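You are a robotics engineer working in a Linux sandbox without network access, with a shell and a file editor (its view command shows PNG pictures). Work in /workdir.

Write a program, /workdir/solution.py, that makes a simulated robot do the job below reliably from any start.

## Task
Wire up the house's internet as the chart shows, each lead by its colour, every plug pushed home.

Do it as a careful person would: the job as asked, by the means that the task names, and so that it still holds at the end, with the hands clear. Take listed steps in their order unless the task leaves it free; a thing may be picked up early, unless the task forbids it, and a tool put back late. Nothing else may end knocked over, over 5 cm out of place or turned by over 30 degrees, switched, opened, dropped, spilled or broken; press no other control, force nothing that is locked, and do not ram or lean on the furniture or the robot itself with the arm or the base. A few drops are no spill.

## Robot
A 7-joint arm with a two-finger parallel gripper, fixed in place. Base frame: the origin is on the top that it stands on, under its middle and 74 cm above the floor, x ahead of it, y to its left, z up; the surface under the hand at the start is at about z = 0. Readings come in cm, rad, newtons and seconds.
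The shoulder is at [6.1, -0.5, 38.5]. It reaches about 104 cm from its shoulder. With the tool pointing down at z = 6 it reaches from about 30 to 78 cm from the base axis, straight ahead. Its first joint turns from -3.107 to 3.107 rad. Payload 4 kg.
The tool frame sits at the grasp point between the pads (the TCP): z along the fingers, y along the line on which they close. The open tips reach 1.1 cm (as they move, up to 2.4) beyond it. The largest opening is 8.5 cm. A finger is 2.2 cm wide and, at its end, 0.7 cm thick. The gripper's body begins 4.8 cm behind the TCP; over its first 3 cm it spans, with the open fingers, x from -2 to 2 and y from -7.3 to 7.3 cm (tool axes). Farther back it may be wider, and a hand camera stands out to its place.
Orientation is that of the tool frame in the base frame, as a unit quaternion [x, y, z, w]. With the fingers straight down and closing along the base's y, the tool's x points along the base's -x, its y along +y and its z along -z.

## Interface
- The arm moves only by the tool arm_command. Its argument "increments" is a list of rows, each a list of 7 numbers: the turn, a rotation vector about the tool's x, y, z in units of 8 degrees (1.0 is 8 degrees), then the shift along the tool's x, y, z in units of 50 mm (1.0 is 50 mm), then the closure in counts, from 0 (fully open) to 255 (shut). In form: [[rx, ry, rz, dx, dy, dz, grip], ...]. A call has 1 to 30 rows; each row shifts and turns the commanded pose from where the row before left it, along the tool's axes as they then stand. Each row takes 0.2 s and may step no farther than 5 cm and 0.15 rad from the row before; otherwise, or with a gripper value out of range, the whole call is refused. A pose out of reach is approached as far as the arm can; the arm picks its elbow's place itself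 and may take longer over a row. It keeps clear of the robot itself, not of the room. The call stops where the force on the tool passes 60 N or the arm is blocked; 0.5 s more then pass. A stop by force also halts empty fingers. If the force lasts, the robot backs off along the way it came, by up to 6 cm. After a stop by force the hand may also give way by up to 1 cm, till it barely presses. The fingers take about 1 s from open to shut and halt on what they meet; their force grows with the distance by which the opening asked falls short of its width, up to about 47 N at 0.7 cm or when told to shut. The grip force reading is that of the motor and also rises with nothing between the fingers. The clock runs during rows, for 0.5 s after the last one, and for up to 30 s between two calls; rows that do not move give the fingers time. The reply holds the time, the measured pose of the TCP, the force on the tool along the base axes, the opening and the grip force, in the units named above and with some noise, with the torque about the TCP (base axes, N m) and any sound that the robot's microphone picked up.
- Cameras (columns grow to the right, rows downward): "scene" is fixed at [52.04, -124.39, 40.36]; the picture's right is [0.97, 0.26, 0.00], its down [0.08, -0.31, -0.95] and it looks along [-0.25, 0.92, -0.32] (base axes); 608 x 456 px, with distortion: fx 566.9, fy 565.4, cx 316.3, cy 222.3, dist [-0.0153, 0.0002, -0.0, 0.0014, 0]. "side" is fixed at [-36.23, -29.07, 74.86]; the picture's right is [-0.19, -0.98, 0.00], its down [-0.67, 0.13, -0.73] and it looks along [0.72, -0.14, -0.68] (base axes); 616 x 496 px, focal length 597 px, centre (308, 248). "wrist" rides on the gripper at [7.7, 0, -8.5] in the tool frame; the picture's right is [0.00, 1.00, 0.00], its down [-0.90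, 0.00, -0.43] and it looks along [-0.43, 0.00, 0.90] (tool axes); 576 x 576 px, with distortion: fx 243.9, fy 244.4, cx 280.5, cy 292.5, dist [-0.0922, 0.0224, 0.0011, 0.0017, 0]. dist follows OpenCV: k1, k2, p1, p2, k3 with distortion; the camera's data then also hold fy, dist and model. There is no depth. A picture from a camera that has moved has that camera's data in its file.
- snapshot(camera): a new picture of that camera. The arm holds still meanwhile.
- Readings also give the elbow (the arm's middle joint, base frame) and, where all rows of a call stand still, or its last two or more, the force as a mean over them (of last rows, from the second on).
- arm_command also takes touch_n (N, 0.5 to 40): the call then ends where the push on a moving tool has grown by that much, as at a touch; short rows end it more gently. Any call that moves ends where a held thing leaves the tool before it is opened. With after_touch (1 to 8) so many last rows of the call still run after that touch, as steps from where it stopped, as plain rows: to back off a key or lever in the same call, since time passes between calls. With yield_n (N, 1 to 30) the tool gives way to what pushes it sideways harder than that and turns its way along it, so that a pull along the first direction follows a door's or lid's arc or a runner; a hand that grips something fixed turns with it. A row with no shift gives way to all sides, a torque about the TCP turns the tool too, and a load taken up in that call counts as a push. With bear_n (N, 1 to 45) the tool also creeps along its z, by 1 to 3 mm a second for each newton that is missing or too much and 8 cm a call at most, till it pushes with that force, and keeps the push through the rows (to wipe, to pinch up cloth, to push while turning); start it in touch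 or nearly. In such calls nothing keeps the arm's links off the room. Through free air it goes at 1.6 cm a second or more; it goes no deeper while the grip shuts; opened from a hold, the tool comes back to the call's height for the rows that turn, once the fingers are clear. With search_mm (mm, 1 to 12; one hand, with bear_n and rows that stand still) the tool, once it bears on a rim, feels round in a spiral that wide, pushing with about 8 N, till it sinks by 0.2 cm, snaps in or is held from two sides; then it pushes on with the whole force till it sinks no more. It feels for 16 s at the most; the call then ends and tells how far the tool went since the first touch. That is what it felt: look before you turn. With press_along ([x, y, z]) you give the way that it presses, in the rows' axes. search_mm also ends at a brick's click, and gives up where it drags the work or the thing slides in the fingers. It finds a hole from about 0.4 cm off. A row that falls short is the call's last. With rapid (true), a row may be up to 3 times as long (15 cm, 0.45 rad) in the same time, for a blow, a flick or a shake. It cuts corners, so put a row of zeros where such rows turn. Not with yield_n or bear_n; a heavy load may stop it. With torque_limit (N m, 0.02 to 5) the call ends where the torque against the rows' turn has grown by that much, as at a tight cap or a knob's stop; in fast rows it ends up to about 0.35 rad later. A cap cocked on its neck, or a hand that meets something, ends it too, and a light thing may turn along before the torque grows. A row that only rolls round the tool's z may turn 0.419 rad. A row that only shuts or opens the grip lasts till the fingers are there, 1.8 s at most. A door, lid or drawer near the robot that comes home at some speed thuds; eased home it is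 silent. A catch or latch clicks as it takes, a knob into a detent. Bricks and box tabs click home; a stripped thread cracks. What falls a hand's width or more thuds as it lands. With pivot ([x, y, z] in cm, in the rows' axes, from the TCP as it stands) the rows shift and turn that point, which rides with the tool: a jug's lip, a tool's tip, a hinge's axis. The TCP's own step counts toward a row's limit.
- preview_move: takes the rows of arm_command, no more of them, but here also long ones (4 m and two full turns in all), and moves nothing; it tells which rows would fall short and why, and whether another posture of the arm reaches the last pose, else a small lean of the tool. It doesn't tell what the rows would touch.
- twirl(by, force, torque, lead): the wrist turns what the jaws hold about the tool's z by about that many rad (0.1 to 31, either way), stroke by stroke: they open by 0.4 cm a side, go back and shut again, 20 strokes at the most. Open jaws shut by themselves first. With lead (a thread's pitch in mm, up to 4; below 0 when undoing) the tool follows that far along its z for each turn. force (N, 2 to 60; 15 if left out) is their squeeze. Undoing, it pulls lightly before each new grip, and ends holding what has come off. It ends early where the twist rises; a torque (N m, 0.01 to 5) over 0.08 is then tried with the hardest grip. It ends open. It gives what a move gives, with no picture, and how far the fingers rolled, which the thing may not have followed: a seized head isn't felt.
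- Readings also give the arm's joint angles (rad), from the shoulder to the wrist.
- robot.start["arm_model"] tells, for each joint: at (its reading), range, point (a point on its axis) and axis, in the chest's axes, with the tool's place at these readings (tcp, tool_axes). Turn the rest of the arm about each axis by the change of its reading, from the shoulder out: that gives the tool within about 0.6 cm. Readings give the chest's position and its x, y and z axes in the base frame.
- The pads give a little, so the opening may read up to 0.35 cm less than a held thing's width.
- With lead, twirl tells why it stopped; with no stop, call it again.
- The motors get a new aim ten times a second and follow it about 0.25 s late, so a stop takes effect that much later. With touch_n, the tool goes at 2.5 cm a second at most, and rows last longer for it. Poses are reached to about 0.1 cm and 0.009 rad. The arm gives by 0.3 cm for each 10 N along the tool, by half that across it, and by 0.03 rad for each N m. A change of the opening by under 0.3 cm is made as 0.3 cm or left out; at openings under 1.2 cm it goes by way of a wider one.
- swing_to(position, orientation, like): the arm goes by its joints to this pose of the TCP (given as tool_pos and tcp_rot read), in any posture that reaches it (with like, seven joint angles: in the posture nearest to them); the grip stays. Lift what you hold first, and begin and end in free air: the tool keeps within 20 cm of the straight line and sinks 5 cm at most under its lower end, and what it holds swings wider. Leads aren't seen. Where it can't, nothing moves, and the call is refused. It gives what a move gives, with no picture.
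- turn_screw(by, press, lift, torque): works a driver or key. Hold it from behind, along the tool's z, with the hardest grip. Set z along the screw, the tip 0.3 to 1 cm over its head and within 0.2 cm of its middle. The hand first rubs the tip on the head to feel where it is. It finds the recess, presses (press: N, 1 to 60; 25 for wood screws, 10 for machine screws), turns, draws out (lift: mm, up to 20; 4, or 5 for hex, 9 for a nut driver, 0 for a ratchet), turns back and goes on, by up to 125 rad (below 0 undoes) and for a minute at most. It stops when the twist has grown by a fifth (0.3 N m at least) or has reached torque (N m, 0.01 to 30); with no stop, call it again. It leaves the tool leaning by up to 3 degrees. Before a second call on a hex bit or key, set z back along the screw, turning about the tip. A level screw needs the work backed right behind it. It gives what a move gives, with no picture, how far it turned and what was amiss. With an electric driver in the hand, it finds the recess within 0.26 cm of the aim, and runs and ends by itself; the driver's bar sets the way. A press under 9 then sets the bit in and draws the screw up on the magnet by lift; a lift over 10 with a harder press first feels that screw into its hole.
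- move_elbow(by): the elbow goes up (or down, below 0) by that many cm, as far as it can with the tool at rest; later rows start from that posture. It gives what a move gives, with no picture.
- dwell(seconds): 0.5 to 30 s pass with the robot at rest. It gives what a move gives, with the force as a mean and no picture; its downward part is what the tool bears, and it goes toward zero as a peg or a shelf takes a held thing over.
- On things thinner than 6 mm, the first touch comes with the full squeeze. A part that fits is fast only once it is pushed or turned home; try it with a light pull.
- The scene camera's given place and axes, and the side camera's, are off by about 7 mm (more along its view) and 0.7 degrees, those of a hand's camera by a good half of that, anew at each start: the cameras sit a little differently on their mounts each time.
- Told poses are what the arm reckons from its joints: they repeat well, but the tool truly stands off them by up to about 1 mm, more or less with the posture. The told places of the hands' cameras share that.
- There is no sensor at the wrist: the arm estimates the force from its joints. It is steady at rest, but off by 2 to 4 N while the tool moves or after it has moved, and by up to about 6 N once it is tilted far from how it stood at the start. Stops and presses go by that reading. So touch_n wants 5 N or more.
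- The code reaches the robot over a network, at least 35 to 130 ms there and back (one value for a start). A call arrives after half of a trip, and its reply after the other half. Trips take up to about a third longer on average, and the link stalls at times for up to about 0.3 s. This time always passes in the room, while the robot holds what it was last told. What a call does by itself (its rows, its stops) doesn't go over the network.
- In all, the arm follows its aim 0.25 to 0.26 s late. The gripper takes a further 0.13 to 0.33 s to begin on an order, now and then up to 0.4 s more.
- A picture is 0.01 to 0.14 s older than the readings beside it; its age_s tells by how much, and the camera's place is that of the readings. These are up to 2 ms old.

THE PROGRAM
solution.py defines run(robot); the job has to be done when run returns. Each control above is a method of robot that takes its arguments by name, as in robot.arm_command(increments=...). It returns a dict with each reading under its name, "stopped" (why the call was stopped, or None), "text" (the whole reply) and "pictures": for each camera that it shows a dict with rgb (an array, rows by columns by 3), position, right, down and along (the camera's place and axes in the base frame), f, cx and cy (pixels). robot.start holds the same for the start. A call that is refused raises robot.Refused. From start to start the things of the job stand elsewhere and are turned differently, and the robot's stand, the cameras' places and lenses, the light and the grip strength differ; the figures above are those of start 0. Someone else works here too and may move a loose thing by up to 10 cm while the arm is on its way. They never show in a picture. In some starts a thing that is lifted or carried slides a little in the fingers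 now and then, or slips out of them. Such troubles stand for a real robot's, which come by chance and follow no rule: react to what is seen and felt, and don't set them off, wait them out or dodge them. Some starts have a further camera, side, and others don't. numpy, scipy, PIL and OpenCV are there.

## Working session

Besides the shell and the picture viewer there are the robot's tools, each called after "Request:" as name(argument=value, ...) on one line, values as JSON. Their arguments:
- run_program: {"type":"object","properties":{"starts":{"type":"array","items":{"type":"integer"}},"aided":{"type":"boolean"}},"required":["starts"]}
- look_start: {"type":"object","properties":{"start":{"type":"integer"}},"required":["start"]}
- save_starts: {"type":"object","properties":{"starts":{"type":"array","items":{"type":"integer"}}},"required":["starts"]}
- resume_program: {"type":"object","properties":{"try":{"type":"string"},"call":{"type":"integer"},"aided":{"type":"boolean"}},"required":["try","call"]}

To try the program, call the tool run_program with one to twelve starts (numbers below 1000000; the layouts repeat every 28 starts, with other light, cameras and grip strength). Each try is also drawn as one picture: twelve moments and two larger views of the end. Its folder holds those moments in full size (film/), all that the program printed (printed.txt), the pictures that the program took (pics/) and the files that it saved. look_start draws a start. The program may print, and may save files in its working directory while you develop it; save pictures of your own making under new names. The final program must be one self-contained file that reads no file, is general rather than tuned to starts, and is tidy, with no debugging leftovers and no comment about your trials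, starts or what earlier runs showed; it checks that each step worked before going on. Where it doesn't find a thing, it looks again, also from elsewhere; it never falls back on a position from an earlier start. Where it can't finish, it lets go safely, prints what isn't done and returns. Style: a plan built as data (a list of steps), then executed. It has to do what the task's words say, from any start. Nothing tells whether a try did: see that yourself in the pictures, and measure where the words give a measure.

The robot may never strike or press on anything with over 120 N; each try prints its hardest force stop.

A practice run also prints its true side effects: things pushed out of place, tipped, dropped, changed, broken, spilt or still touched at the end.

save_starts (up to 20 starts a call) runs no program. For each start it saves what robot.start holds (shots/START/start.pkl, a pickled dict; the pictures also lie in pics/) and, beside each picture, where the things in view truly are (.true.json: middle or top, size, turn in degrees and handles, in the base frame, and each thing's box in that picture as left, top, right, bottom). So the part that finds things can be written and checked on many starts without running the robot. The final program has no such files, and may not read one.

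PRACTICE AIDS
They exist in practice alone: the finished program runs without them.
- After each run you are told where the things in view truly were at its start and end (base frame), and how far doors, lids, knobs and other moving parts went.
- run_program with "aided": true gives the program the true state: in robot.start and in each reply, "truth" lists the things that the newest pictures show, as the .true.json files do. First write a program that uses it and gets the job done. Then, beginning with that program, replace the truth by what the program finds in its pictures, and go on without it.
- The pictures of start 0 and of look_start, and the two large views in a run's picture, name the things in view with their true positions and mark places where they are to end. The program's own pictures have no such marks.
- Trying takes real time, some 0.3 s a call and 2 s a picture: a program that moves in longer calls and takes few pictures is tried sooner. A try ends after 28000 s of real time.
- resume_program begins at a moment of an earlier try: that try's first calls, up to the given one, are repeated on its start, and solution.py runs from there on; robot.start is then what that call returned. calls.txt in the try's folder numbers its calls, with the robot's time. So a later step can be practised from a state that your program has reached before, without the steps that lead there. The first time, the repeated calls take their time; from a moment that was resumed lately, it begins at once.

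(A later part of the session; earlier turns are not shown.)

```bash
cd /workdir && cat src/p1_base.py src/p3_arm.py src/p6_grips.py src/p9_plan.py
```

```text
"""Wire modem, router and room panel with five coloured leads, as the chart shows.

Lengths are in cm, angles in degrees unless a name says otherwise, and all places are in
the robot's base frame.  A frame is a 3 x 3 matrix whose columns are its axes.
"""
from contextlib import suppress
from dataclasses import dataclass, replace
from itertools import cycle, islice

import cv2
import numpy as np
from scipy import ndimage
from scipy.optimize import least_squares
from scipy.spatial.transform import Rotation

UP = np.array([0.0, 0.0, 1.0])

# ------------------------------------------------------------------ the equipment

SOCKET_Z = 3.45
SOCKET_PITCH = 3.3
BOX_DEPTH = 6.7


@dataclass(frozen=True)
class Box:
    """A device.  Places on its front are measured from its middle, to the right."""
    place: float        # of its middle along the row
    width: float
    height: float
    dark: bool
    sockets: dict       # label: place
    title: tuple        # text, place, height above the table


BOXES = {
    "modem": Box(-19.5, 8.8, 8.6, False, {"LAN": -0.05}, ("MODEM", -1.6, 7.5)),
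    "router": Box(0.0, 18.7, 7.9, True,
                  {"WAN": -7.0, **{str(i + 1): -2.8 + SOCKET_PITCH * i for i in range(4)}},
                  ("ROUTER", -5.9, 6.8)),
    "rooms": Box(25.5, 20.6, 7.9, False,
                 {str(101 + i): -8.25 + SOCKET_PITCH * i for i in range(6)},
                 ("ROOMS", -6.8, 6.8)),
}

# The wiring chart: each lead's left and right socket.  The leads are laid one over the
# other in this order.
CHART = {"grey": (("router", "4"), ("rooms", "106")),
         "blue": (("router", "1"), ("rooms", "102")),
         "red": (("router", "3"), ("rooms", "101")),
         "green": (("router", "2"), ("rooms", "104")),
         "yellow": (("modem", "LAN"), ("router", "WAN"))}

# A plug's own axes are forward, left and up, from the middle of its length.
NOSE_END, BODY_FRONT, BODY_REAR, BOOT_END = 2.55, 1.28, -1.55, -2.55
PLUG_WIDTH, PLUG_HEIGHT = 1.6, 1.4
BOOT_WIDTH, CABLE_WIDTH, CABLE_LENGTH = 0.93, 0.45, 40.0


class Trouble(Exception):
    """A step did not work out."""


# ------------------------------------------------------------------ geometry

def unit(v):
    return v / np.linalg.norm(v, axis=-1, keepdims=True)


def heading(yaw):
    return np.array([np.cos(np.radians(yaw)), np.sin(np.radians(yaw)), 0.0])


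def yaw_of(v):
    return float(np.degrees(np.arctan2(v[1], v[0])))


def wrap(angle):
    return (angle + 180.0) % 360.0 - 180.0


def turn(axis, angle):
    return Rotation.from_rotvec(np.radians(angle) * np.asarray(axis, float)).as_matrix()


def angle_between(frame_a, frame_b):
    return float(np.degrees(Rotation.from_matrix(frame_a.T @ frame_b).magnitude()))


def level_frame(yaw):
    """Axes forward, left and up."""
    return turn(UP, yaw)


def hand_frame(yaw, pitch=0.0, roll=0.0):
    """Fingers down, camera at the rear; pitch leans the hand back, roll to the right."""
    return (level_frame(yaw) @ turn([1, 0, 0], roll) @ turn([0, 1, 0], -pitch)
            @ np.diag([-1.0, 1.0, -1.0]))


class View:
    """A picture together with its camera."""

    def __init__(self, picture):
        self.rgb = np.asarray(picture["rgb"], np.uint8)
        self.told_place = np.array(picture["position"], float)
        axes = np.array([picture["right"], picture["down"], picture["along"]], float).T
        self.told_axes = Rotation.from_matrix(axes).as_matrix()
        self.focal = np.array([picture["f"], picture.get("fy", picture["f"])], float)
        self.centre = np.array([picture["cx"], picture["cy"]], float)
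        self.dist = np.array(picture.get("dist", np.zeros(5)), float)
        self.remount(np.zeros(6))

    def remount(self, error):
        """Correct the camera by a shift and a rotation vector in its own axes."""
        self.place = self.told_place + self.told_axes @ error[:3]
        self.axes = self.told_axes @ Rotation.from_rotvec(error[3:]).as_matrix()
        return self

    def project(self, points):
        local = (np.asarray(points, float) - self.place) @ self.axes
        depth = np.maximum(local[..., 2], 1e-3)
        x, y = np.clip(local[..., 0] / depth, -3, 3), np.clip(local[..., 1] / depth, -3, 3)
        k1, k2, p1, p2, k3 = self.dist
        r = x * x + y * y
        gain = 1 + r * (k1 + r * (k2 + r * k3))
        bent = np.stack([x * gain + 2 * p1 * x * y + p2 * (r + 2 * x * x),
                         y * gain + 2 * p2 * x * y + p1 * (r + 2 * y * y)], -1)
        return bent * self.focal + self.centre

    def sample(self, image, points, outside=0.0):
        """What an image of this view holds at a grid of points."""
        pixels = self.project(points).astype(np.float32)
        return cv2.remap(image, pixels[..., 0], pixels[..., 1], cv2.INTER_LINEAR,
                         borderMode=cv2.BORDER_CONSTANT, borderValue=(outside,) * 3)


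def plane_grid(origin, across, down, columns, rows):
    """Points origin + column * across + row * down, by rows and columns."""
    return origin + np.asarray(columns)[None, :, None] * across + np.asarray(rows)[:, None, None] * down


def lattice(*axes):
    return np.stack(np.meshgrid(*axes), axis=-1).reshape(-1, len(axes))


def peak(score):
    """The highest value of a map and its column and row, to a fraction of a cell."""
    _, best, _, (x, y) = cv2.minMaxLoc(score)

    def refined(line, i):
        if not 0 < i < len(line) - 1:
            return float(i)
        bend = line[i - 1] - 2 * line[i] + line[i + 1]
        return i + (0.5 * (line[i - 1] - line[i + 1]) / bend if bend < 0 else 0.0)

    return best, refined(score[y], x), refined(score[:, x], y)


# ------------------------------------------------------------------ the arm

SHOULDER = np.array([6.0, 0.0, 38.5])
HAND_LENGTH = 30.95             # from the wrist to the TCP
WRIST_REACH = (25.5, 73.0)      # from the shoulder
WRIST_TWIST = 160.0
CAMERA = np.array([7.7, 0.0, -8.5])
CAMERA_TILT = 25.5
TIP = 2.4                       # how far the nearly shut fingers reach beyond the TCP
OPEN, SHUT = 0, 255


def grip_for(opening):
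    return int(np.interp(opening, [0.0, 0.88, 1.52, 2.15, 3.0, 3.52, 5.25, 8.5],
                         [255, 230, 210, 190, 165, 150, 100, 0]))


@dataclass(frozen=True)
class Pose:
    place: np.ndarray
    frame: np.ndarray

    def __matmul__(self, inner):
        return Pose(self.place + self.frame @ inner.place, self.frame @ inner.frame)

    def inverse(self):
        return Pose(-self.frame.T @ self.place, self.frame.T)

    def shifted(self, by):
        return Pose(self.place + by, self.frame)

    def at_height(self, z):
        return self.shifted((z - self.place[2]) * UP)

    def points(self, local):
        return self.place + np.asarray(local, float) @ self.frame.T

    def local(self, points):
        return (np.asarray(points, float) - self.place) @ self.frame


def wrist_of(hand):
    return hand.place - HAND_LENGTH * hand.frame[:, 2]


def within_reach(hand, margin=0.0):
    return WRIST_REACH[0] + margin <= np.linalg.norm(wrist_of(hand) - SHOULDER) <= WRIST_REACH[1] - margin


def drawn_in(hand):
    """The nearest pose at the same height that the arm reaches."""
    arm = wrist_of(hand) - SHOULDER
    least, most = np.sqrt(np.maximum(np.square(WRIST_REACH) - arm[2] ** 2, 0))
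    spread = np.hypot(*arm[:2])
    return hand.shifted(arm * [1, 1, 0] * (np.clip(spread, least + 0.01, most - 0.01) / spread - 1))


def between(start, goal, spacing=6.0):
    """Poses along the straight way to a goal, the goal included."""
    swing = Rotation.from_matrix(start.frame.T @ goal.frame).as_rotvec()
    count = int(max(np.linalg.norm(goal.place - start.place), 25 * np.linalg.norm(swing)) / spacing) + 1
    return [Pose(start.place + (goal.place - start.place) * share,
                 start.frame @ Rotation.from_rotvec(swing * share).as_matrix())
            for share in np.arange(1, count + 1) / count]


def plain_posture(hand):
    """Joint angles with the elbow on top and the hand high, turned and aimed like this pose."""
    azimuth = yaw_of(hand.place - SHOULDER)
    wrist = wrap(yaw_of(-hand.frame[:, 0]) - azimuth - 180)
    return np.array([np.radians(azimuth), 0.4, 0.0, 1.4, 0.0, 1.3, np.radians(wrist)])


def hand_outline(opening):
    """Points on the outside of the gripper and its camera, in the tool frame."""
    half = opening / 2
    levels = [(1.1, half + 0.7, 0.0), (1.1, half + 1.2, 0.8), (1.1, half + 1.4, 3.0),
              (1.35, half + 2.6, 4.3), (1.95, half + 2.6, 5.2), (1.35, half + 4.2, 6.5),
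              (1.95, half + 2.0, 7.5), (1.2, 6.9, 9.0), (3.75, 3.75, 10.0)]
    points = [(sx * x, sy * y, TIP - up) for x, y, up in levels for sx in (-1, 1) for sy in (-1, 1)]
    points += [(x, y, z) for x, z in ((9.8, -8.0), (-6.0, -7.5)) for y in (-2.5, 2.5)]
    return np.array(points)


class Arm:
    """Straight moves of the hand, and its camera."""

    def __init__(self, robot):
        self.robot = robot
        self.grip = OPEN
        self.mount = np.zeros(6)
        self.heard_snap = False
        self.read(robot.start)
        self.aim = self.pose

    def read(self, reply):
        self.pose = Pose(np.array(reply["tool_pos"], float),
                         Rotation.from_quat(reply["tcp_rot"]).as_matrix())
        self.force = np.array(reply["force"], float)
        self.width = reply["width"]
        self.joints = np.array(reply["joint angles"], float)
        self.stopped = reply["stopped"]
        self.heard_snap |= "snap" in reply["text"]
        if self.stopped or "out of reach" in reply["text"]:
            self.aim = self.pose

    def rows(self, start, goals, step):
        """Rows along straight lines through the goals, slowing down before the last."""
        rows = []
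        for goal in goals:
            shift = goal.place - start.place
            swing = Rotation.from_matrix(start.frame.T @ goal.frame).as_rotvec()
            count = max(np.linalg.norm(shift) / step, np.linalg.norm(swing) / min(0.14, 0.05 * step))
            shares = [1.0] * max(1, int(np.ceil(count)))
            if goal is goals[-1] and count > 1 and step > 1:
                shares += [0.5, 0.15]
            done = 0.0
            for share in np.array(shares) / sum(shares):
                frame = start.frame @ Rotation.from_rotvec(swing * done).as_matrix()
                row = [*np.degrees(swing * share) / 8, *frame.T @ shift * share / 5]
                rows.append([float(value) for value in row] + [self.grip])
                done += share
            start = goal
        return rows

    def steer(self, *goals, step=4.0, **options):
        """Lead the commanded pose through the goals; False if the arm was stopped."""
        rows = self.rows(self.aim, goals, step)
        self.aim = goals[-1]
        for first in range(0, len(rows), 30):
            self.read(self.robot.arm_command(increments=rows[first:first + 30], **options))
            if self.stopped:
                return False
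        return True

    def is_at(self, goal, within):
        return (np.linalg.norm(self.pose.place - goal.place) < within
                and angle_between(self.pose.frame, goal.frame) < 4 * within + 0.2)

    def move(self, *goals, step=4.0, within=0.5, **options):
        """Go through free air, and close in on the last goal."""
        for _ in range(4):
            self.aim = self.pose
            if not self.steer(*goals, step=step, **options):
                raise Trouble("the arm met resistance on its way")
            if self.is_at(goals[-1], within):
                return
            goals, step = goals[-1:], min(step, 2.0)
        if not self.is_at(goals[-1], within + 0.35):
            raise Trouble("the arm does not reach the place")

    def can_follow(self, *goals):
        every = len(goals) // 30 + 1
        rows = self.rows(self.pose, goals[::-every][::-1], 400.0)
        return "would fall short" not in self.robot.preview_move(increments=rows[:30])

    def pose_at(self, joints):
        model = self.robot.start["arm_model"]
        pose = Pose(np.array(model["tcp"], float), np.array(model["tool_axes"], float).T)
        for point, axis, change in list(zip(np.array(model["point"]), model["axis"], joints - model["at"]))[::-1]:
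            spin = turn(axis, np.degrees(change))
            pose = Pose(point + spin @ (pose.place - point), spin @ pose.frame)
        return pose.shifted(self.robot.start["chest position"])

    def swing(self, goal, like=None):
        """Go to a pose by the joints."""
        like = plain_posture(goal) if like is None else like
        self.read(self.robot.swing_to(position=goal.place.tolist(), like=like.tolist(),
                                      orientation=Rotation.from_matrix(goal.frame).as_quat().tolist()))
        self.aim = self.pose

    def winding(self):
        """How far the upper arm and the forearm are rolled from the plain posture, in rad."""
        return max(1.6 * abs(self.joints[2]), abs(self.joints[4]))

    def unwind(self, hand):
        """Take up the plain posture near a pose, in short swings."""
        start, change = self.joints, plain_posture(hand) - self.joints
        count = int(np.abs(change).max() / 0.8) + 1
        for joints in start + np.outer(np.arange(1, count + 1) / count, change):
            self.swing(self.pose_at(joints), joints)

    def set_jaws(self, grip):
        self.grip = grip
        self.read(self.robot.arm_command(increments=[[0, 0, 0, 0, 0, 0, grip]]))

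    def look(self):
        picture = self.robot.snapshot(camera="wrist")["pictures"]["wrist"]
        return View(picture).remount(self.mount)


def camera_pose(target, yaw, pitch, roll, distance, aside=0.0):
    """The hand's pose that has a target in its picture, so many degrees above the middle."""
    frame = hand_frame(yaw, pitch, roll)
    tilt = np.radians(CAMERA_TILT - aside)
    return Pose(target - frame @ (CAMERA + distance * np.array([-np.sin(tilt), 0, np.cos(tilt)])), frame)


# ------------------------------------------------------------------ choosing a grip

@dataclass(frozen=True, eq=False)
class Grip:
    """A way to hold a lead: the hand's pose in its plug's axes, and the jaws' widths."""
    part: str
    hand: Pose
    width: float
    opening: float
    cost: float
    inserts: bool = False


def make_grip(part, width, opening, forward, tip_z, pitch=0.0, roll=0.0, yaw=0.0, cost=0.0, inserts=False):
    """A grip with the fingertips so far forward and, with the plug lying flat, so high."""
    frame = hand_frame(yaw, pitch, roll)
    droop = 1.1 * abs(frame[2, 0]) + (opening / 2 + 0.7) * abs(frame[2, 1])
    rise = max(tip_z, droop + (0.12 if roll == 0 else -0.04)) - PLUG_HEIGHT / 2
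    tips = np.array([forward, -rise * np.tan(np.radians(roll)) * np.cos(np.radians(yaw)), rise])
    return Grip(part, Pose(tips - TIP * frame[:, 2], frame), width, opening, cost, inserts)


def plug_grips():
    grips = []
    for opening, tight in ((2.7, 0.0), (2.1, 0.1)):
        for pitch in (10, 20, 30, 38):
            for tip_z, high in ((0.4, 0.0), (0.58 + 1.1 * np.sin(np.radians(min(pitch, 20))), 0.05)):
                grips.append(make_grip("body", PLUG_WIDTH, opening, -0.45 + pitch / 150, tip_z, pitch,
                                       cost=tight + high + ((pitch - 10) / 40) ** 2, inserts=True))
    for roll in (0, 8, -8, 14, -14, 18, -18, -21, -23, -25):
        grips.append(make_grip("boot", BOOT_WIDTH, 1.9 if abs(roll) < 10 else 1.45, -2.75, 0.4, roll=roll,
                               cost=1.0 + (roll / 35) ** 2, inserts=True))
    for yaw in (0, 180):
        for pitch in (0, 25, -20):
            lean = abs(pitch) / 100
            grips += [make_grip("body", PLUG_WIDTH, 2.4, forward, 0.7, pitch, yaw=yaw, cost=lean)
                      for forward in (-1.8, -0.3, 1.4)]
            grips.append(make_grip("nose", 1.17, 1.8, 2.5, 0.55, pitch, yaw=yaw, cost=0.3 + lean))
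            grips.append(make_grip("boot", BOOT_WIDTH, 1.6, -2.8, 0.3, pitch, yaw=yaw, cost=0.2 + lean))
        grips += [make_grip("boot", BOOT_WIDTH, 1.45, -2.75, 0.4, roll=roll, yaw=yaw, cost=0.5)
                  for roll in (-25, -15, 15, 25)]
    return grips


GRIPS = plug_grips()


def cable_grips(plug, cable):
    """Grips on the cable behind a plug."""
    grips = []
    for i in range(4, len(cable) - 2, 2):
        tips = np.r_[cable[i, :2], max(cable[i, 2] - 0.8, 0.08)]
        for yaw in yaw_of(cable[i - 2] - cable[i + 2]) + np.array([0, 180]):
            hand = Pose(tips + TIP * UP, hand_frame(yaw))
            grips.append(Grip("cable", plug.inverse() @ hand, CABLE_WIDTH, 1.8, 0.5 + 0.02 * i))
    return grips


class Clutter:
    """What pictures from several sides show of other cables and plugs round one plug."""

    def __init__(self, sights, colour, plug, seated):
        self.cable = trace_cable(sights, colour, plug)
        self.seated = seated
        self.layers = []
        for sight in sights:
            nose, body = (ndimage.binary_dilation(np.any([hull_mask(sight.view, plug.points(shape)) for shape in shapes],
                                                         axis=0), iterations=2)
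                          for shapes in ([NOSE_SHAPE], [BODY_SHAPE, BOOT_SHAPE]))
            hides_below = np.zeros(nose.shape, np.float32)
            for point, pixel in zip(self.cable, sight.view.project(self.cable).round().astype(int).tolist()):
                cv2.circle(hides_below, pixel, 8, point[2] + 0.2, -1)
            hides_below[nose | body] = plug.place[2] + 0.5
            shown = np.dstack([sight.colour[name] * (hides_below == 0 if name == colour else ~nose if name == "grey" else 1)
                               for name in COLOURS])
            hides_below[shown.sum(axis=2) + nose * sight.colour["grey"] + sight.fingers + sight.pale > 0.55] = np.inf
            self.layers.append((sight.view, np.pad(shown, ((1, 1), (1, 1), (0, 0))),
                                np.pad(hides_below, 1, constant_values=np.inf)))

    def fill(self, points):
        """How surely each point lies in something: no picture sees past it, and two agree on its colour."""
        closed, votes = True, 0.0
        for view, shown, hides_below in self.layers:
            columns, rows = np.clip(view.project(points).round().astype(int) + 1, 0,
                                    np.array(hides_below.shape[::-1]) - 1).T
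            closed = closed & (points[:, 2] < hides_below[rows, columns])
            votes = votes + shown[rows, columns]
        fill = closed * np.clip(votes.max(axis=1) - 0.8, 0, 1)
        for plug in self.seated:
            fill[np.all(np.abs(plug.local(points)) < [2.6, 0.9, 0.8], axis=1)] = 3.0
        return fill

    def against(self, hand, grip):
        """About how many cables are in the way of the open fingers."""
        across = np.arange(0.1, grip.opening / 2 + 0.9, 0.2)
        local = lattice(np.linspace(-1.1, 1.1, 6), np.r_[-across, across], TIP - np.arange(0.3, 5.0, 0.25))
        weights = np.where(local[:, 2] < TIP - 1.3, 0.5, np.abs(local[:, 1]) > grip.width / 2)
        return float(weights @ self.fill(hand.points(local))) / 25

    def over(self, plug):
        """About how many cables lie or hang over a plug."""
        column = lattice(np.arange(-2.6, 2.8, 0.25), np.linspace(-1.0, 1.0, 7), np.arange(0.45, 4.5, 0.25))
        level = Pose(plug.place, level_frame(yaw_of(plug.frame[:, 0])))
        return float(self.fill(level.points(column)).sum()) / 100


# ------------------------------------------------------------------ the plan

def build_plan():
    """The steps of the job, each an action with its arguments.

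    A cable that lies under another one snags, so the way is cleared before each lead is laid.
    The two ends that have only a short way go in first, which keeps their leads from being
    dragged about.  The later rounds do only what the inspection has found amiss.
    """
    early = [("yellow", ("router", "WAN")), ("blue", ("rooms", "102"))]
    leads = [("grey", ("rooms", "106"), ("router", "4")),
             ("blue", ("router", "1"), ("rooms", "102")),
             ("red", ("router", "3"), ("rooms", "101")),
             ("green", ("rooms", "104"), ("router", "2")),
             ("yellow", ("modem", "LAN"), ("router", "WAN"))]
    anchoring = [(action, *end) for end in early
                 for action in (Electrician.uncross, Electrician.make_way, Electrician.connect)]
    wiring = [(action, *lead) for lead in leads for action in (Electrician.make_way, Electrician.connect)]
    return [(Electrician.survey,), *anchoring, *3 * [*wiring, (Electrician.inspect,)]]


def run(robot):
    robot = Spy(robot)  # DEV
    job = Electrician(robot)
    for action, *arguments in build_plan():
        try:
            action(job, *arguments)
        except (Trouble, robot.Refused) as trouble:
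            print(f"{action.__name__}: {trouble}")
            log("STEP FAILED", action.__name__, trouble)  # DEV
            if job.site is None:
                break
        except Exception:  # DEV
            import traceback; log("FATAL", traceback.format_exc()); break  # DEV
    job.finish()
    log("END seated", len(job.seated), "snapped", len(job.snapped), job.inspected, "t", robot.last["t"], "snaps", len(_REC["snaps"])); dump()  # DEV
```

```bash
cd /workdir && cat src/p7_job.py src/p4_site.py; cat body_push.tmpl
```

```text
# ------------------------------------------------------------------ looking round

CLEAR_Z = 15.0                  # of the TCP: above the devices
OVERVIEW_STATIONS = (-24, -11, 2, 15, 28, 40)
# Directions from a plug to the camera, in the site's axes.
CLOSE_DIRECTIONS = [(0.45, -0.55, 1.0), (0.0, 0.0, 1.0), (-0.45, -0.55, 1.0)]
CLEAR_SCORE = 0.68              # of a plug that shows plainly


@dataclass
class End:
    """A loose end of a lead."""
    colour: str
    socket: tuple       # where it is to go
    plug: Pose
    mate: np.ndarray    # where the lead's other plug is
    shows: bool         # whether the plug was seen, or only the cable that leads to it

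    @property
    def side(self):
        """-1 for the lead's left end, 1 for its right."""
        return 2 * CHART[self.colour].index(self.socket) - 1


class Lookout:
    """Takes the hand's camera over the table and finds the loose ends of the leads."""

    def __init__(self, arm, site):
        self.arm, self.site = arm, site
        self.seated = {}        # socket: colour
        self.last_seen = {}     # colour: place along the row
        self.overviews = {}     # station: sight, since anything was last touched
        self.phantoms = []      # places where a plug seemed to be, and was not

    def seated_plugs(self, colour=None):
        return [self.site.seat(socket) for socket, name in self.seated.items() if colour in (None, name)]

    def empty_sockets(self, colour):
        return [socket for socket in CHART[colour] if socket not in self.seated]

    def route(self, goal, floor=5.0):
        """Poses that lead to a goal, straight if that is clear and else over the top."""
        start = self.arm.pose
        direct = [drawn_in(pose) for pose in between(start, goal, 3.0)]
        if all(self.site.admits(pose, self.arm.width, 0.1, floor) for pose in direct):
            return [drawn_in(pose) for pose in between(start, goal, 12.0)]
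        up, over = (pose.at_height(max(pose.place[2], CLEAR_Z)) for pose in (start, goal))
        half_turn = turn(UP, (self.site.turn_of(goal) - self.site.turn_of(start)) / 2)
        middle = Pose((up.place + over.place) / 2, half_turn @ start.frame)
        return [drawn_in(pose) for pose in (up, *between(up, middle, 12.0), *between(middle, over, 12.0), goal)]

    def unwind(self, limit):
        """Go high over the table and take up the plain posture, if the arm has drifted far from it."""
        arm = self.arm
        if arm.winding() > limit:
            log("  unwind", arm.joints)  # DEV
            high = self.site.hand(np.clip(self.site.along(arm.pose.place), -5, 15), -20, 34)
            arm.move(drawn_in(arm.pose.at_height(max(arm.pose.place[2], CLEAR_Z))),
                     drawn_in(Pose(high.place, arm.pose.frame)), within=4.0)
            arm.unwind(high)

    def sight(self):
        return Sight(self.arm.look(), self.arm.pose, max(self.arm.width, 1.0), self.site)

    def sight_from(self, poses):
        """A picture from the first of these poses that the arm can get to, or None."""
        poses = (pose for pose in poses if within_reach(pose, 0.8) and self.site.admits(pose, 3.0, 0.8, 5.5))
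        for pose in islice(poses, 6):
            if self.arm.can_follow(*self.route(pose)):
                self.arm.move(*self.route(pose), within=1.0)
                return self.sight()
        return None

    def overview(self, along, inward=-13.0):
        """Add a picture from high above the station next to this place."""
        station = min(OVERVIEW_STATIONS, key=lambda station: abs(station - along)), inward
        if station not in self.overviews:
            self.arm.grip = grip_for(2.7)
            self.unwind(1.0)
            target = self.site.pose.points([*station, 0])
            sight = self.sight_from(camera_pose(target, self.site.yaw + yaw, 3, roll, 35, 14)
                                    for roll in (0, -15, 15, -30, -40) for yaw in (0, -25))
            if sight:
                self.overviews[station] = sight

    def close_sights(self, place, directions=CLOSE_DIRECTIONS):
        """Pictures of a place from near, from several directions."""
        poses = [camera_pose(place, self.site.yaw + yaw, pitch, roll, distance, aside)
                 for distance in (19, 22) for yaw in (0, -30, 30, -60) for pitch in (5, 20, 35)
                 for roll in (0, -12, 12, -25, 25, -40) for aside in (5, 18, 30)]
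        cameras = np.array([pose.points(CAMERA) for pose in poses]) - place
        effort = (np.linalg.norm(cameras, axis=1)
                  + [angle_between(pose.frame, hand_frame(self.site.yaw, 5)) / 8 for pose in poses])
        sights = []
        for direction in unit(np.array(directions)) @ self.site.pose.frame.T:
            cost = effort + np.degrees(np.arccos(np.clip(unit(cameras) @ direction, -1, 1)))
            for sight in sights:
                cost += 200 * (unit(cameras) @ unit(sight.view.place - place) > np.cos(np.radians(20)))
            sights += filter(None, [self.sight_from(poses[i] for i in np.argsort(cost) if cost[i] < 150)])
        return sights

    def plugs_in_view(self, colour, least_score):
        """The loose plugs of a colour that the overviews show, the likeliest first."""
        found = spot_plugs(self.overviews.values(), self.site, colour, self.seated_plugs())
        return [plug for score, plug in found if score > least_score
                and all(np.linalg.norm(plug.place - place) > 2.0 for place in self.phantoms)]

    def far_end(self, colour, plug, least_length):
        """About where a lead's other plug lies, by following the cable from this one; or None."""
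        cable = trace_cable(list(self.overviews.values()), colour, plug, CABLE_LENGTH + 2.0)
        log("  traced", len(cable) / 2, self.site.pose.local(cable[-1]))  # DEV
        if np.linalg.norm(np.diff(cable, axis=0), axis=1).sum() < least_length:
            return None
        near = [other for other in self.plugs_in_view(colour, 0.5) if np.linalg.norm(other.place - cable[-1]) < 2.5]
        return near[0] if near else Pose(cable[-1], level_frame(yaw_of(cable[-1] - cable[-5])))

    def loose_ends(self, colour):
        """A lead's loose ends by their sockets; it looks from more places till it has them all."""
        sockets, anchors = self.empty_sockets(colour), self.seated_plugs(colour)
        stations = sorted(OVERVIEW_STATIONS, key=lambda along: abs(along - self.last_seen.get(colour, 0)))
        for count, station in enumerate([(along, inward) for inward in (-13, -26) for along in stations], 1):
            self.overview(*station)
            if count < 2 or not self.overviews:
                continue
            plugs = self.plugs_in_view(colour, CLEAR_SCORE if count < 6 else 0.55)[:len(sockets)]
            shown = len(plugs)
            if count >= 3 and len(plugs + anchors) == 1:
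                plugs += filter(None, [self.far_end(colour, (plugs + anchors)[0], 34.0 if count < 6 else 10.0)])
            if len(plugs) == len(sockets):
                break
        else:
            raise Trouble("its loose plugs are not to be seen")
        first, second = plugs + anchors
        rightness = (first.local(second.place)[1] - second.local(first.place)[1]
                     + 0.3 * (self.site.along(first.place) - self.site.along(second.place)))
        self.last_seen[colour] = np.mean([self.site.along(plug.place) for plug in plugs])
        log("  ends", count, [np.round(self.site.pose.local(p.place)[:2]).tolist() for p in plugs], "" if shown == len(plugs) else "TRACED")  # DEV
        return {socket: End(colour, socket, plug, mate.place, i < shown) for i, (socket, plug, mate) in
                enumerate(zip(sockets[::-1] if rightness > 0 else sockets, plugs, (second, first)))}

    def examine(self, end):
        """Find a plug's exact pose; gives the least opening that fits over it, and the clutter round it."""
        colour, rough = end.colour, end.plug
        sights = self.close_sights(rough.place)
        nearest = sorted(self.overviews.values(), key=lambda sight: np.linalg.norm(sight.view.place - rough.place))
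        sights += nearest[:3 - len(sights)]
        slack = (2.0, 2.0, 1.0, 25, 15, 30)
        plug, share = fit_plug(sights, colour, rough, slack)
        if share < 0.75:
            others = [rough @ Pose(np.zeros(3), level_frame(180)), rough.shifted(1.5 * UP)]
            plug, share = max([(plug, share), *(fit_plug(sights, colour, guess, slack) for guess in others)],
                              key=lambda fit: fit[1])
        if share < 0.6:
            log("  phantom", share)  # DEV
            if end.shows:
                self.phantoms.append(rough.place)
                raise Trouble("the plug is not where it was seen")
            return None, Clutter(sights, colour, rough, self.seated_plugs())
        plug = sharpen_plug(sights, colour, plug, (0.4, 0.4, 0.4, 12, 6, 4))
        yaw, pitch, roll = Rotation.from_matrix(plug.frame).as_euler("ZYX", degrees=True)
        note("examine", colour=colour, place=plug.place, frame=plug.frame, n=len(sights))  # DEV
        log("  plug", self.site.pose.local(plug.place).round(1), np.round([wrap(yaw - self.site.yaw), pitch, roll]), "q", share, vs_truth(self.arm, colour, plug))  # DEV
        end.plug, end.shows = Pose(plug.place, level_frame(yaw) @ turn([0, 1, 0], pitch)), True
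        if plug.place[2] < PLUG_HEIGHT / 2 + 0.12 and abs(pitch) < 2.5:
            end.plug = Pose(np.r_[plug.place[:2], PLUG_HEIGHT / 2], level_frame(yaw))
        opening = PLUG_WIDTH + 0.35 + PLUG_HEIGHT * np.sin(np.radians(np.clip(abs(roll) - 6, 0, 22)))
        return opening, Clutter(sights, colour, plug, self.seated_plugs())

    def crowding(self, end, cable, spots):
        """For poses of a plug on the table, the share of the room round it that other things take."""
        cell, corner = 0.4, np.array([-50.0, -36.0])
        grid = self.site.pose.points(plane_grid(np.r_[corner, 0], cell * heading(90), cell * heading(0),
                                                range(100), range(275)))
        own = np.r_[end.plug.points([(2, 0, 0), (0, 0, 0), (-1.5, 0, 0)]), cable]
        apart = np.linalg.norm(grid[:, :, None, :2] - own[:, :2], axis=3).min(axis=2) > 2.0
        layers = np.ones((5, *apart.shape))
        for sight in self.overviews.values():
            others = sight.fingers + sum(sight.colour[name] for name in COLOURS if name != end.colour)
            unseen = np.linalg.norm((grid - sight.view.place)[..., :2], axis=2) > 26.0
            for layer, z in zip(layers, (0.3, 1.0, 1.7, 2.4, 3.1)):
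                np.minimum(layer, unseen + sight.at(others, grid + z * UP, 1.0)
                           + apart * sight.at(sight.colour[end.colour], grid + z * UP), out=layer)
        patch = lattice(np.arange(-4, 2.6, cell), np.arange(-2.6, 2.7, cell), [0.0])
        cells = (self.site.pose.local([spot.points(patch) for spot in spots])[..., :2] - corner) / cell
        return ndimage.map_coordinates(layers.max(axis=0), np.moveaxis(cells, -1, 0), order=0, cval=1.0).mean(axis=1)


# ------------------------------------------------------------------ surveying the site

TRAVEL_Z = 40.0
# Close looks at the sockets: place along the row, then the hand's yaw, pitch and roll.
SURVEY_LOOKS = [(-18, 0, 35, 0), (-15, 25, 30, -10), (-9, -20, 35, 12), (-2, 25, 35, 0),
                (2, -25, 22, -12), (11, 10, 30, 15), (19, -10, 35, -15), (25, 15, 30, -15),
                (25, -30, 30, 0), (29, -15, 25, -22)]


class Site:
    """The row of devices.  Its own axes are along the row, inward and up, from the router's foot."""

    def __init__(self, fronts):
        self.fronts = fronts
        router = fronts["router"]
        self.yaw = router.yaw
        self.pose = Pose(router.foot, level_frame(self.yaw - 90))
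        self.wood = None

    def device_shapes(self):
        return [self.pose.points([(box.place + side * (box.width / 2 + 0.2), inward, z) for side in (-1, 0, 1)
                                  for inward in (-0.2, BOX_DEPTH) for z in (0, box.height + 0.1)])
                for box in BOXES.values()]

    def hand(self, along, inward, z, yaw=0.0, pitch=0.0):
        return Pose(self.pose.points([along, inward, z]), hand_frame(self.yaw + yaw, pitch))

    def seat(self, socket):
        """The pose of a plug that is home in this socket."""
        front = self.fronts[socket[0]]
        return Pose(front.socket(socket[1]) - BODY_FRONT * front.inward, level_frame(front.yaw))

    def along(self, place):
        return self.pose.local(place)[..., 0]

    def inward(self, place):
        return self.pose.local(place)[..., 1]

    def cable_way(self, sockets):
        """Where a cable lies that runs straight out from one socket or in a loop between two."""
        ends = [self.along(self.seat(socket).place) for socket in sockets]
        if len(ends) == 1:
            return np.float32([(ends[0] - 0.1, 0), (ends[0], -15), (ends[0] + 0.1, 0)])
        span, angles = np.ptp(ends), np.linspace(0, np.pi, 30)
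        loop = np.c_[np.mean(ends) - span / 2 * np.cos(angles),
                     -3.0 - (23.3 - 0.37 * span) * np.abs(np.sin(angles)) ** (0.75 + span / 28)]
        return np.float32([(min(ends), 0), *loop, (max(ends), 0)])

    def intrusion(self, way, plug):
        """How far a plug would have to move to be outside a cable's way, with room for the fingers."""
        spine = self.pose.local(plug.points([(NOSE_END, 0, 0), (0, 0, 0), (BOOT_END, 0, 0)]))[:, :2]
        return max(cv2.pointPolygonTest(way, point, True) + room
                   for point, room in zip(spine.tolist(), (1.0, 2.8, 1.8)))

    def clearance(self, points):
        """How far points stay from the devices and from the chart that leans back behind them."""
        along, inward, z = np.moveaxis(self.pose.local(points), -1, 0)
        gaps = [BOX_DEPTH + 0.2 * z - inward]
        for box in BOXES.values():
            gaps.append(np.max([np.abs(along - box.place) - box.width / 2, -inward, z - box.height], axis=0))
        return np.min(gaps, axis=0)

    def turn_of(self, hand):
        """How far the hand is turned to the left from facing the devices."""
        return wrap(yaw_of(-hand.frame[:, 0]) - self.yaw - 40) + 40

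    def admits(self, hand, opening, margin=0.15, floor=-0.08):
        """Whether the arm reaches this pose with the hand clear of the equipment and above a floor."""
        wrist = wrist_of(hand)
        twist = wrap(self.yaw - yaw_of(wrist - SHOULDER) - 90) + self.turn_of(hand) - 90
        if not (within_reach(hand) and self.pose.local(wrist)[1] < 4.0
                and abs(twist) < WRIST_TWIST and -110 < self.turn_of(hand) < 145):
            return False
        outline = hand.points(hand_outline(opening))
        return self.clearance(outline).min() > margin and outline[:, 2].min() > floor


def rough_rows(robot, arm):
    """Sightings of the row, first by the fixed cameras, then from above by the hand's."""
    for camera in ("side", "scene"):
        if camera in robot.start["pictures"]:
            yield find_row(View(robot.start["pictures"][camera]))
    for radius in (45, 35, 55):
        for azimuth in (-65, -20, 25, -100, 70):
            arm.swing(Pose(SHOULDER * [1, 1, 0] + radius * heading(azimuth) + TRAVEL_Z * UP,
                           hand_frame(azimuth + 100, 10)))
            yield find_row(arm.look())


def locate_row(arm, guess):
    """The devices' fronts near a guess, seen by the hand's camera from a safe distance; or None."""
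    site = Site(row_at(*guess))
    arm.swing(site.hand(0, -18, TRAVEL_Z))
    for along, z in ((0, 24), (5, 27), (-4, 25)):
        arm.move(site.hand(along, -17, z, pitch=25), within=2.0)
        found = place_row(arm.look(), guess)
        if found:
            return row_at(*found)
    return None


def measure_row(arm, fronts):
    """The fronts' exact places, and how the hand's camera sits on its mount; None unless all sockets show."""
    site, views, mount = Site(fronts), [], arm.mount
    for distance in (20, 22, 18):
        for along, yaw, pitch, roll in SURVEY_LOOKS:
            hand = camera_pose(site.pose.points([along, 0, SOCKET_Z]), site.yaw + yaw, pitch, roll, distance)
            if site.admits(hand, 8.5, margin=1.0) and within_reach(hand, 1.0):
                arm.move(hand.shifted(-3 * fronts["router"].inward), hand)
                views.append(arm.look())
        for reach in (1.3, 0.4, 0.25):
            fronts, mount, seen = adjust(views, fronts, mount, reach)
        if len(seen) >= 20 and all((name, label) in seen for name, box in BOXES.items() for label in box.sockets):
            return fronts, mount
    return None


def survey(robot, arm):
    """Find the devices and measure their sockets."""
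    arm.move(arm.pose.at_height(TRAVEL_Z))
    for guess in filter(None, rough_rows(robot, arm)):
        fronts = locate_row(arm, guess)
        measured = fronts and measure_row(arm, fronts)
        if measured:
            fronts, arm.mount = measured
            return Site(fronts)
        arm.move(drawn_in(arm.pose.at_height(TRAVEL_Z)), within=3.0)
    raise Trouble("the modem, router and room panel were not found")


def run(robot):
    robot = Spy(robot); arm = Arm(robot); arm.grip = SHUT; arm.heard_snap = False
    key = min(CASES, key=lambda k: np.linalg.norm(arm.pose.place - k))
    seat = Pose(np.array(CASES[key][0]), level_frame(CASES[key][1]))
    inward = seat.frame[:, 0]
    touch = arm.pose.shifted(0.6 * inward)
    nose = touch.local(seat.points([BODY_FRONT, 0, 0]))
    f0 = arm.force @ seat.frame
    def state(tag):
        d = seat.local(arm.pose.points(nose)) - [BODY_FRONT, 0, 0]
        e = np.degrees(Rotation.from_matrix(arm.pose.frame @ touch.frame.T).as_rotvec()) @ seat.frame
        print(tag, d.round(2), e.round(1), (arm.force @ seat.frame - f0).round(0), 'SNAP' * arm.heard_snap, (arm.stopped or '')[18:40])
        return d[0], -arm.force @ inward
    def turned(pose, spin):
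        pivot = pose.points(nose)
        return Pose(pivot + spin @ (pose.place - pivot), spin @ pose.frame)
    arm.steer(touch.shifted(0.4 * inward), step=0.2); state('in')
    for k in range(12):
        side = (arm.force @ seat.frame - f0) * [0, 1, 1]
        side = np.sign(side) * np.clip(np.abs(side) - 1.5, 0, None)
        aim = turned(arm.aim, touch.frame @ arm.pose.frame.T).shifted(0.5 * inward + RELIEF * seat.frame @ side)
        arm.steer(aim, step=0.2)
        depth, force = state('push')
        if arm.heard_snap or arm.stopped or force > 26: break
    if not arm.heard_snap and not arm.stopped:
        base = arm.aim
        for amp in (1.5, 3.0):
            for axis in ((0, 0, 1), (0, 0, -1), (0, 1, 0), (0, -1, 0)):
                arm.steer(turned(base, turn(seat.frame @ axis, amp)), step=0.3); state('wig %s %s' % (axis, amp))
                if arm.heard_snap or arm.stopped: break
            if arm.heard_snap or arm.stopped: break
    arm.steer(arm.pose, step=1.0); state('relax')
    arm.set_jaws(grip_for(2.3))
```

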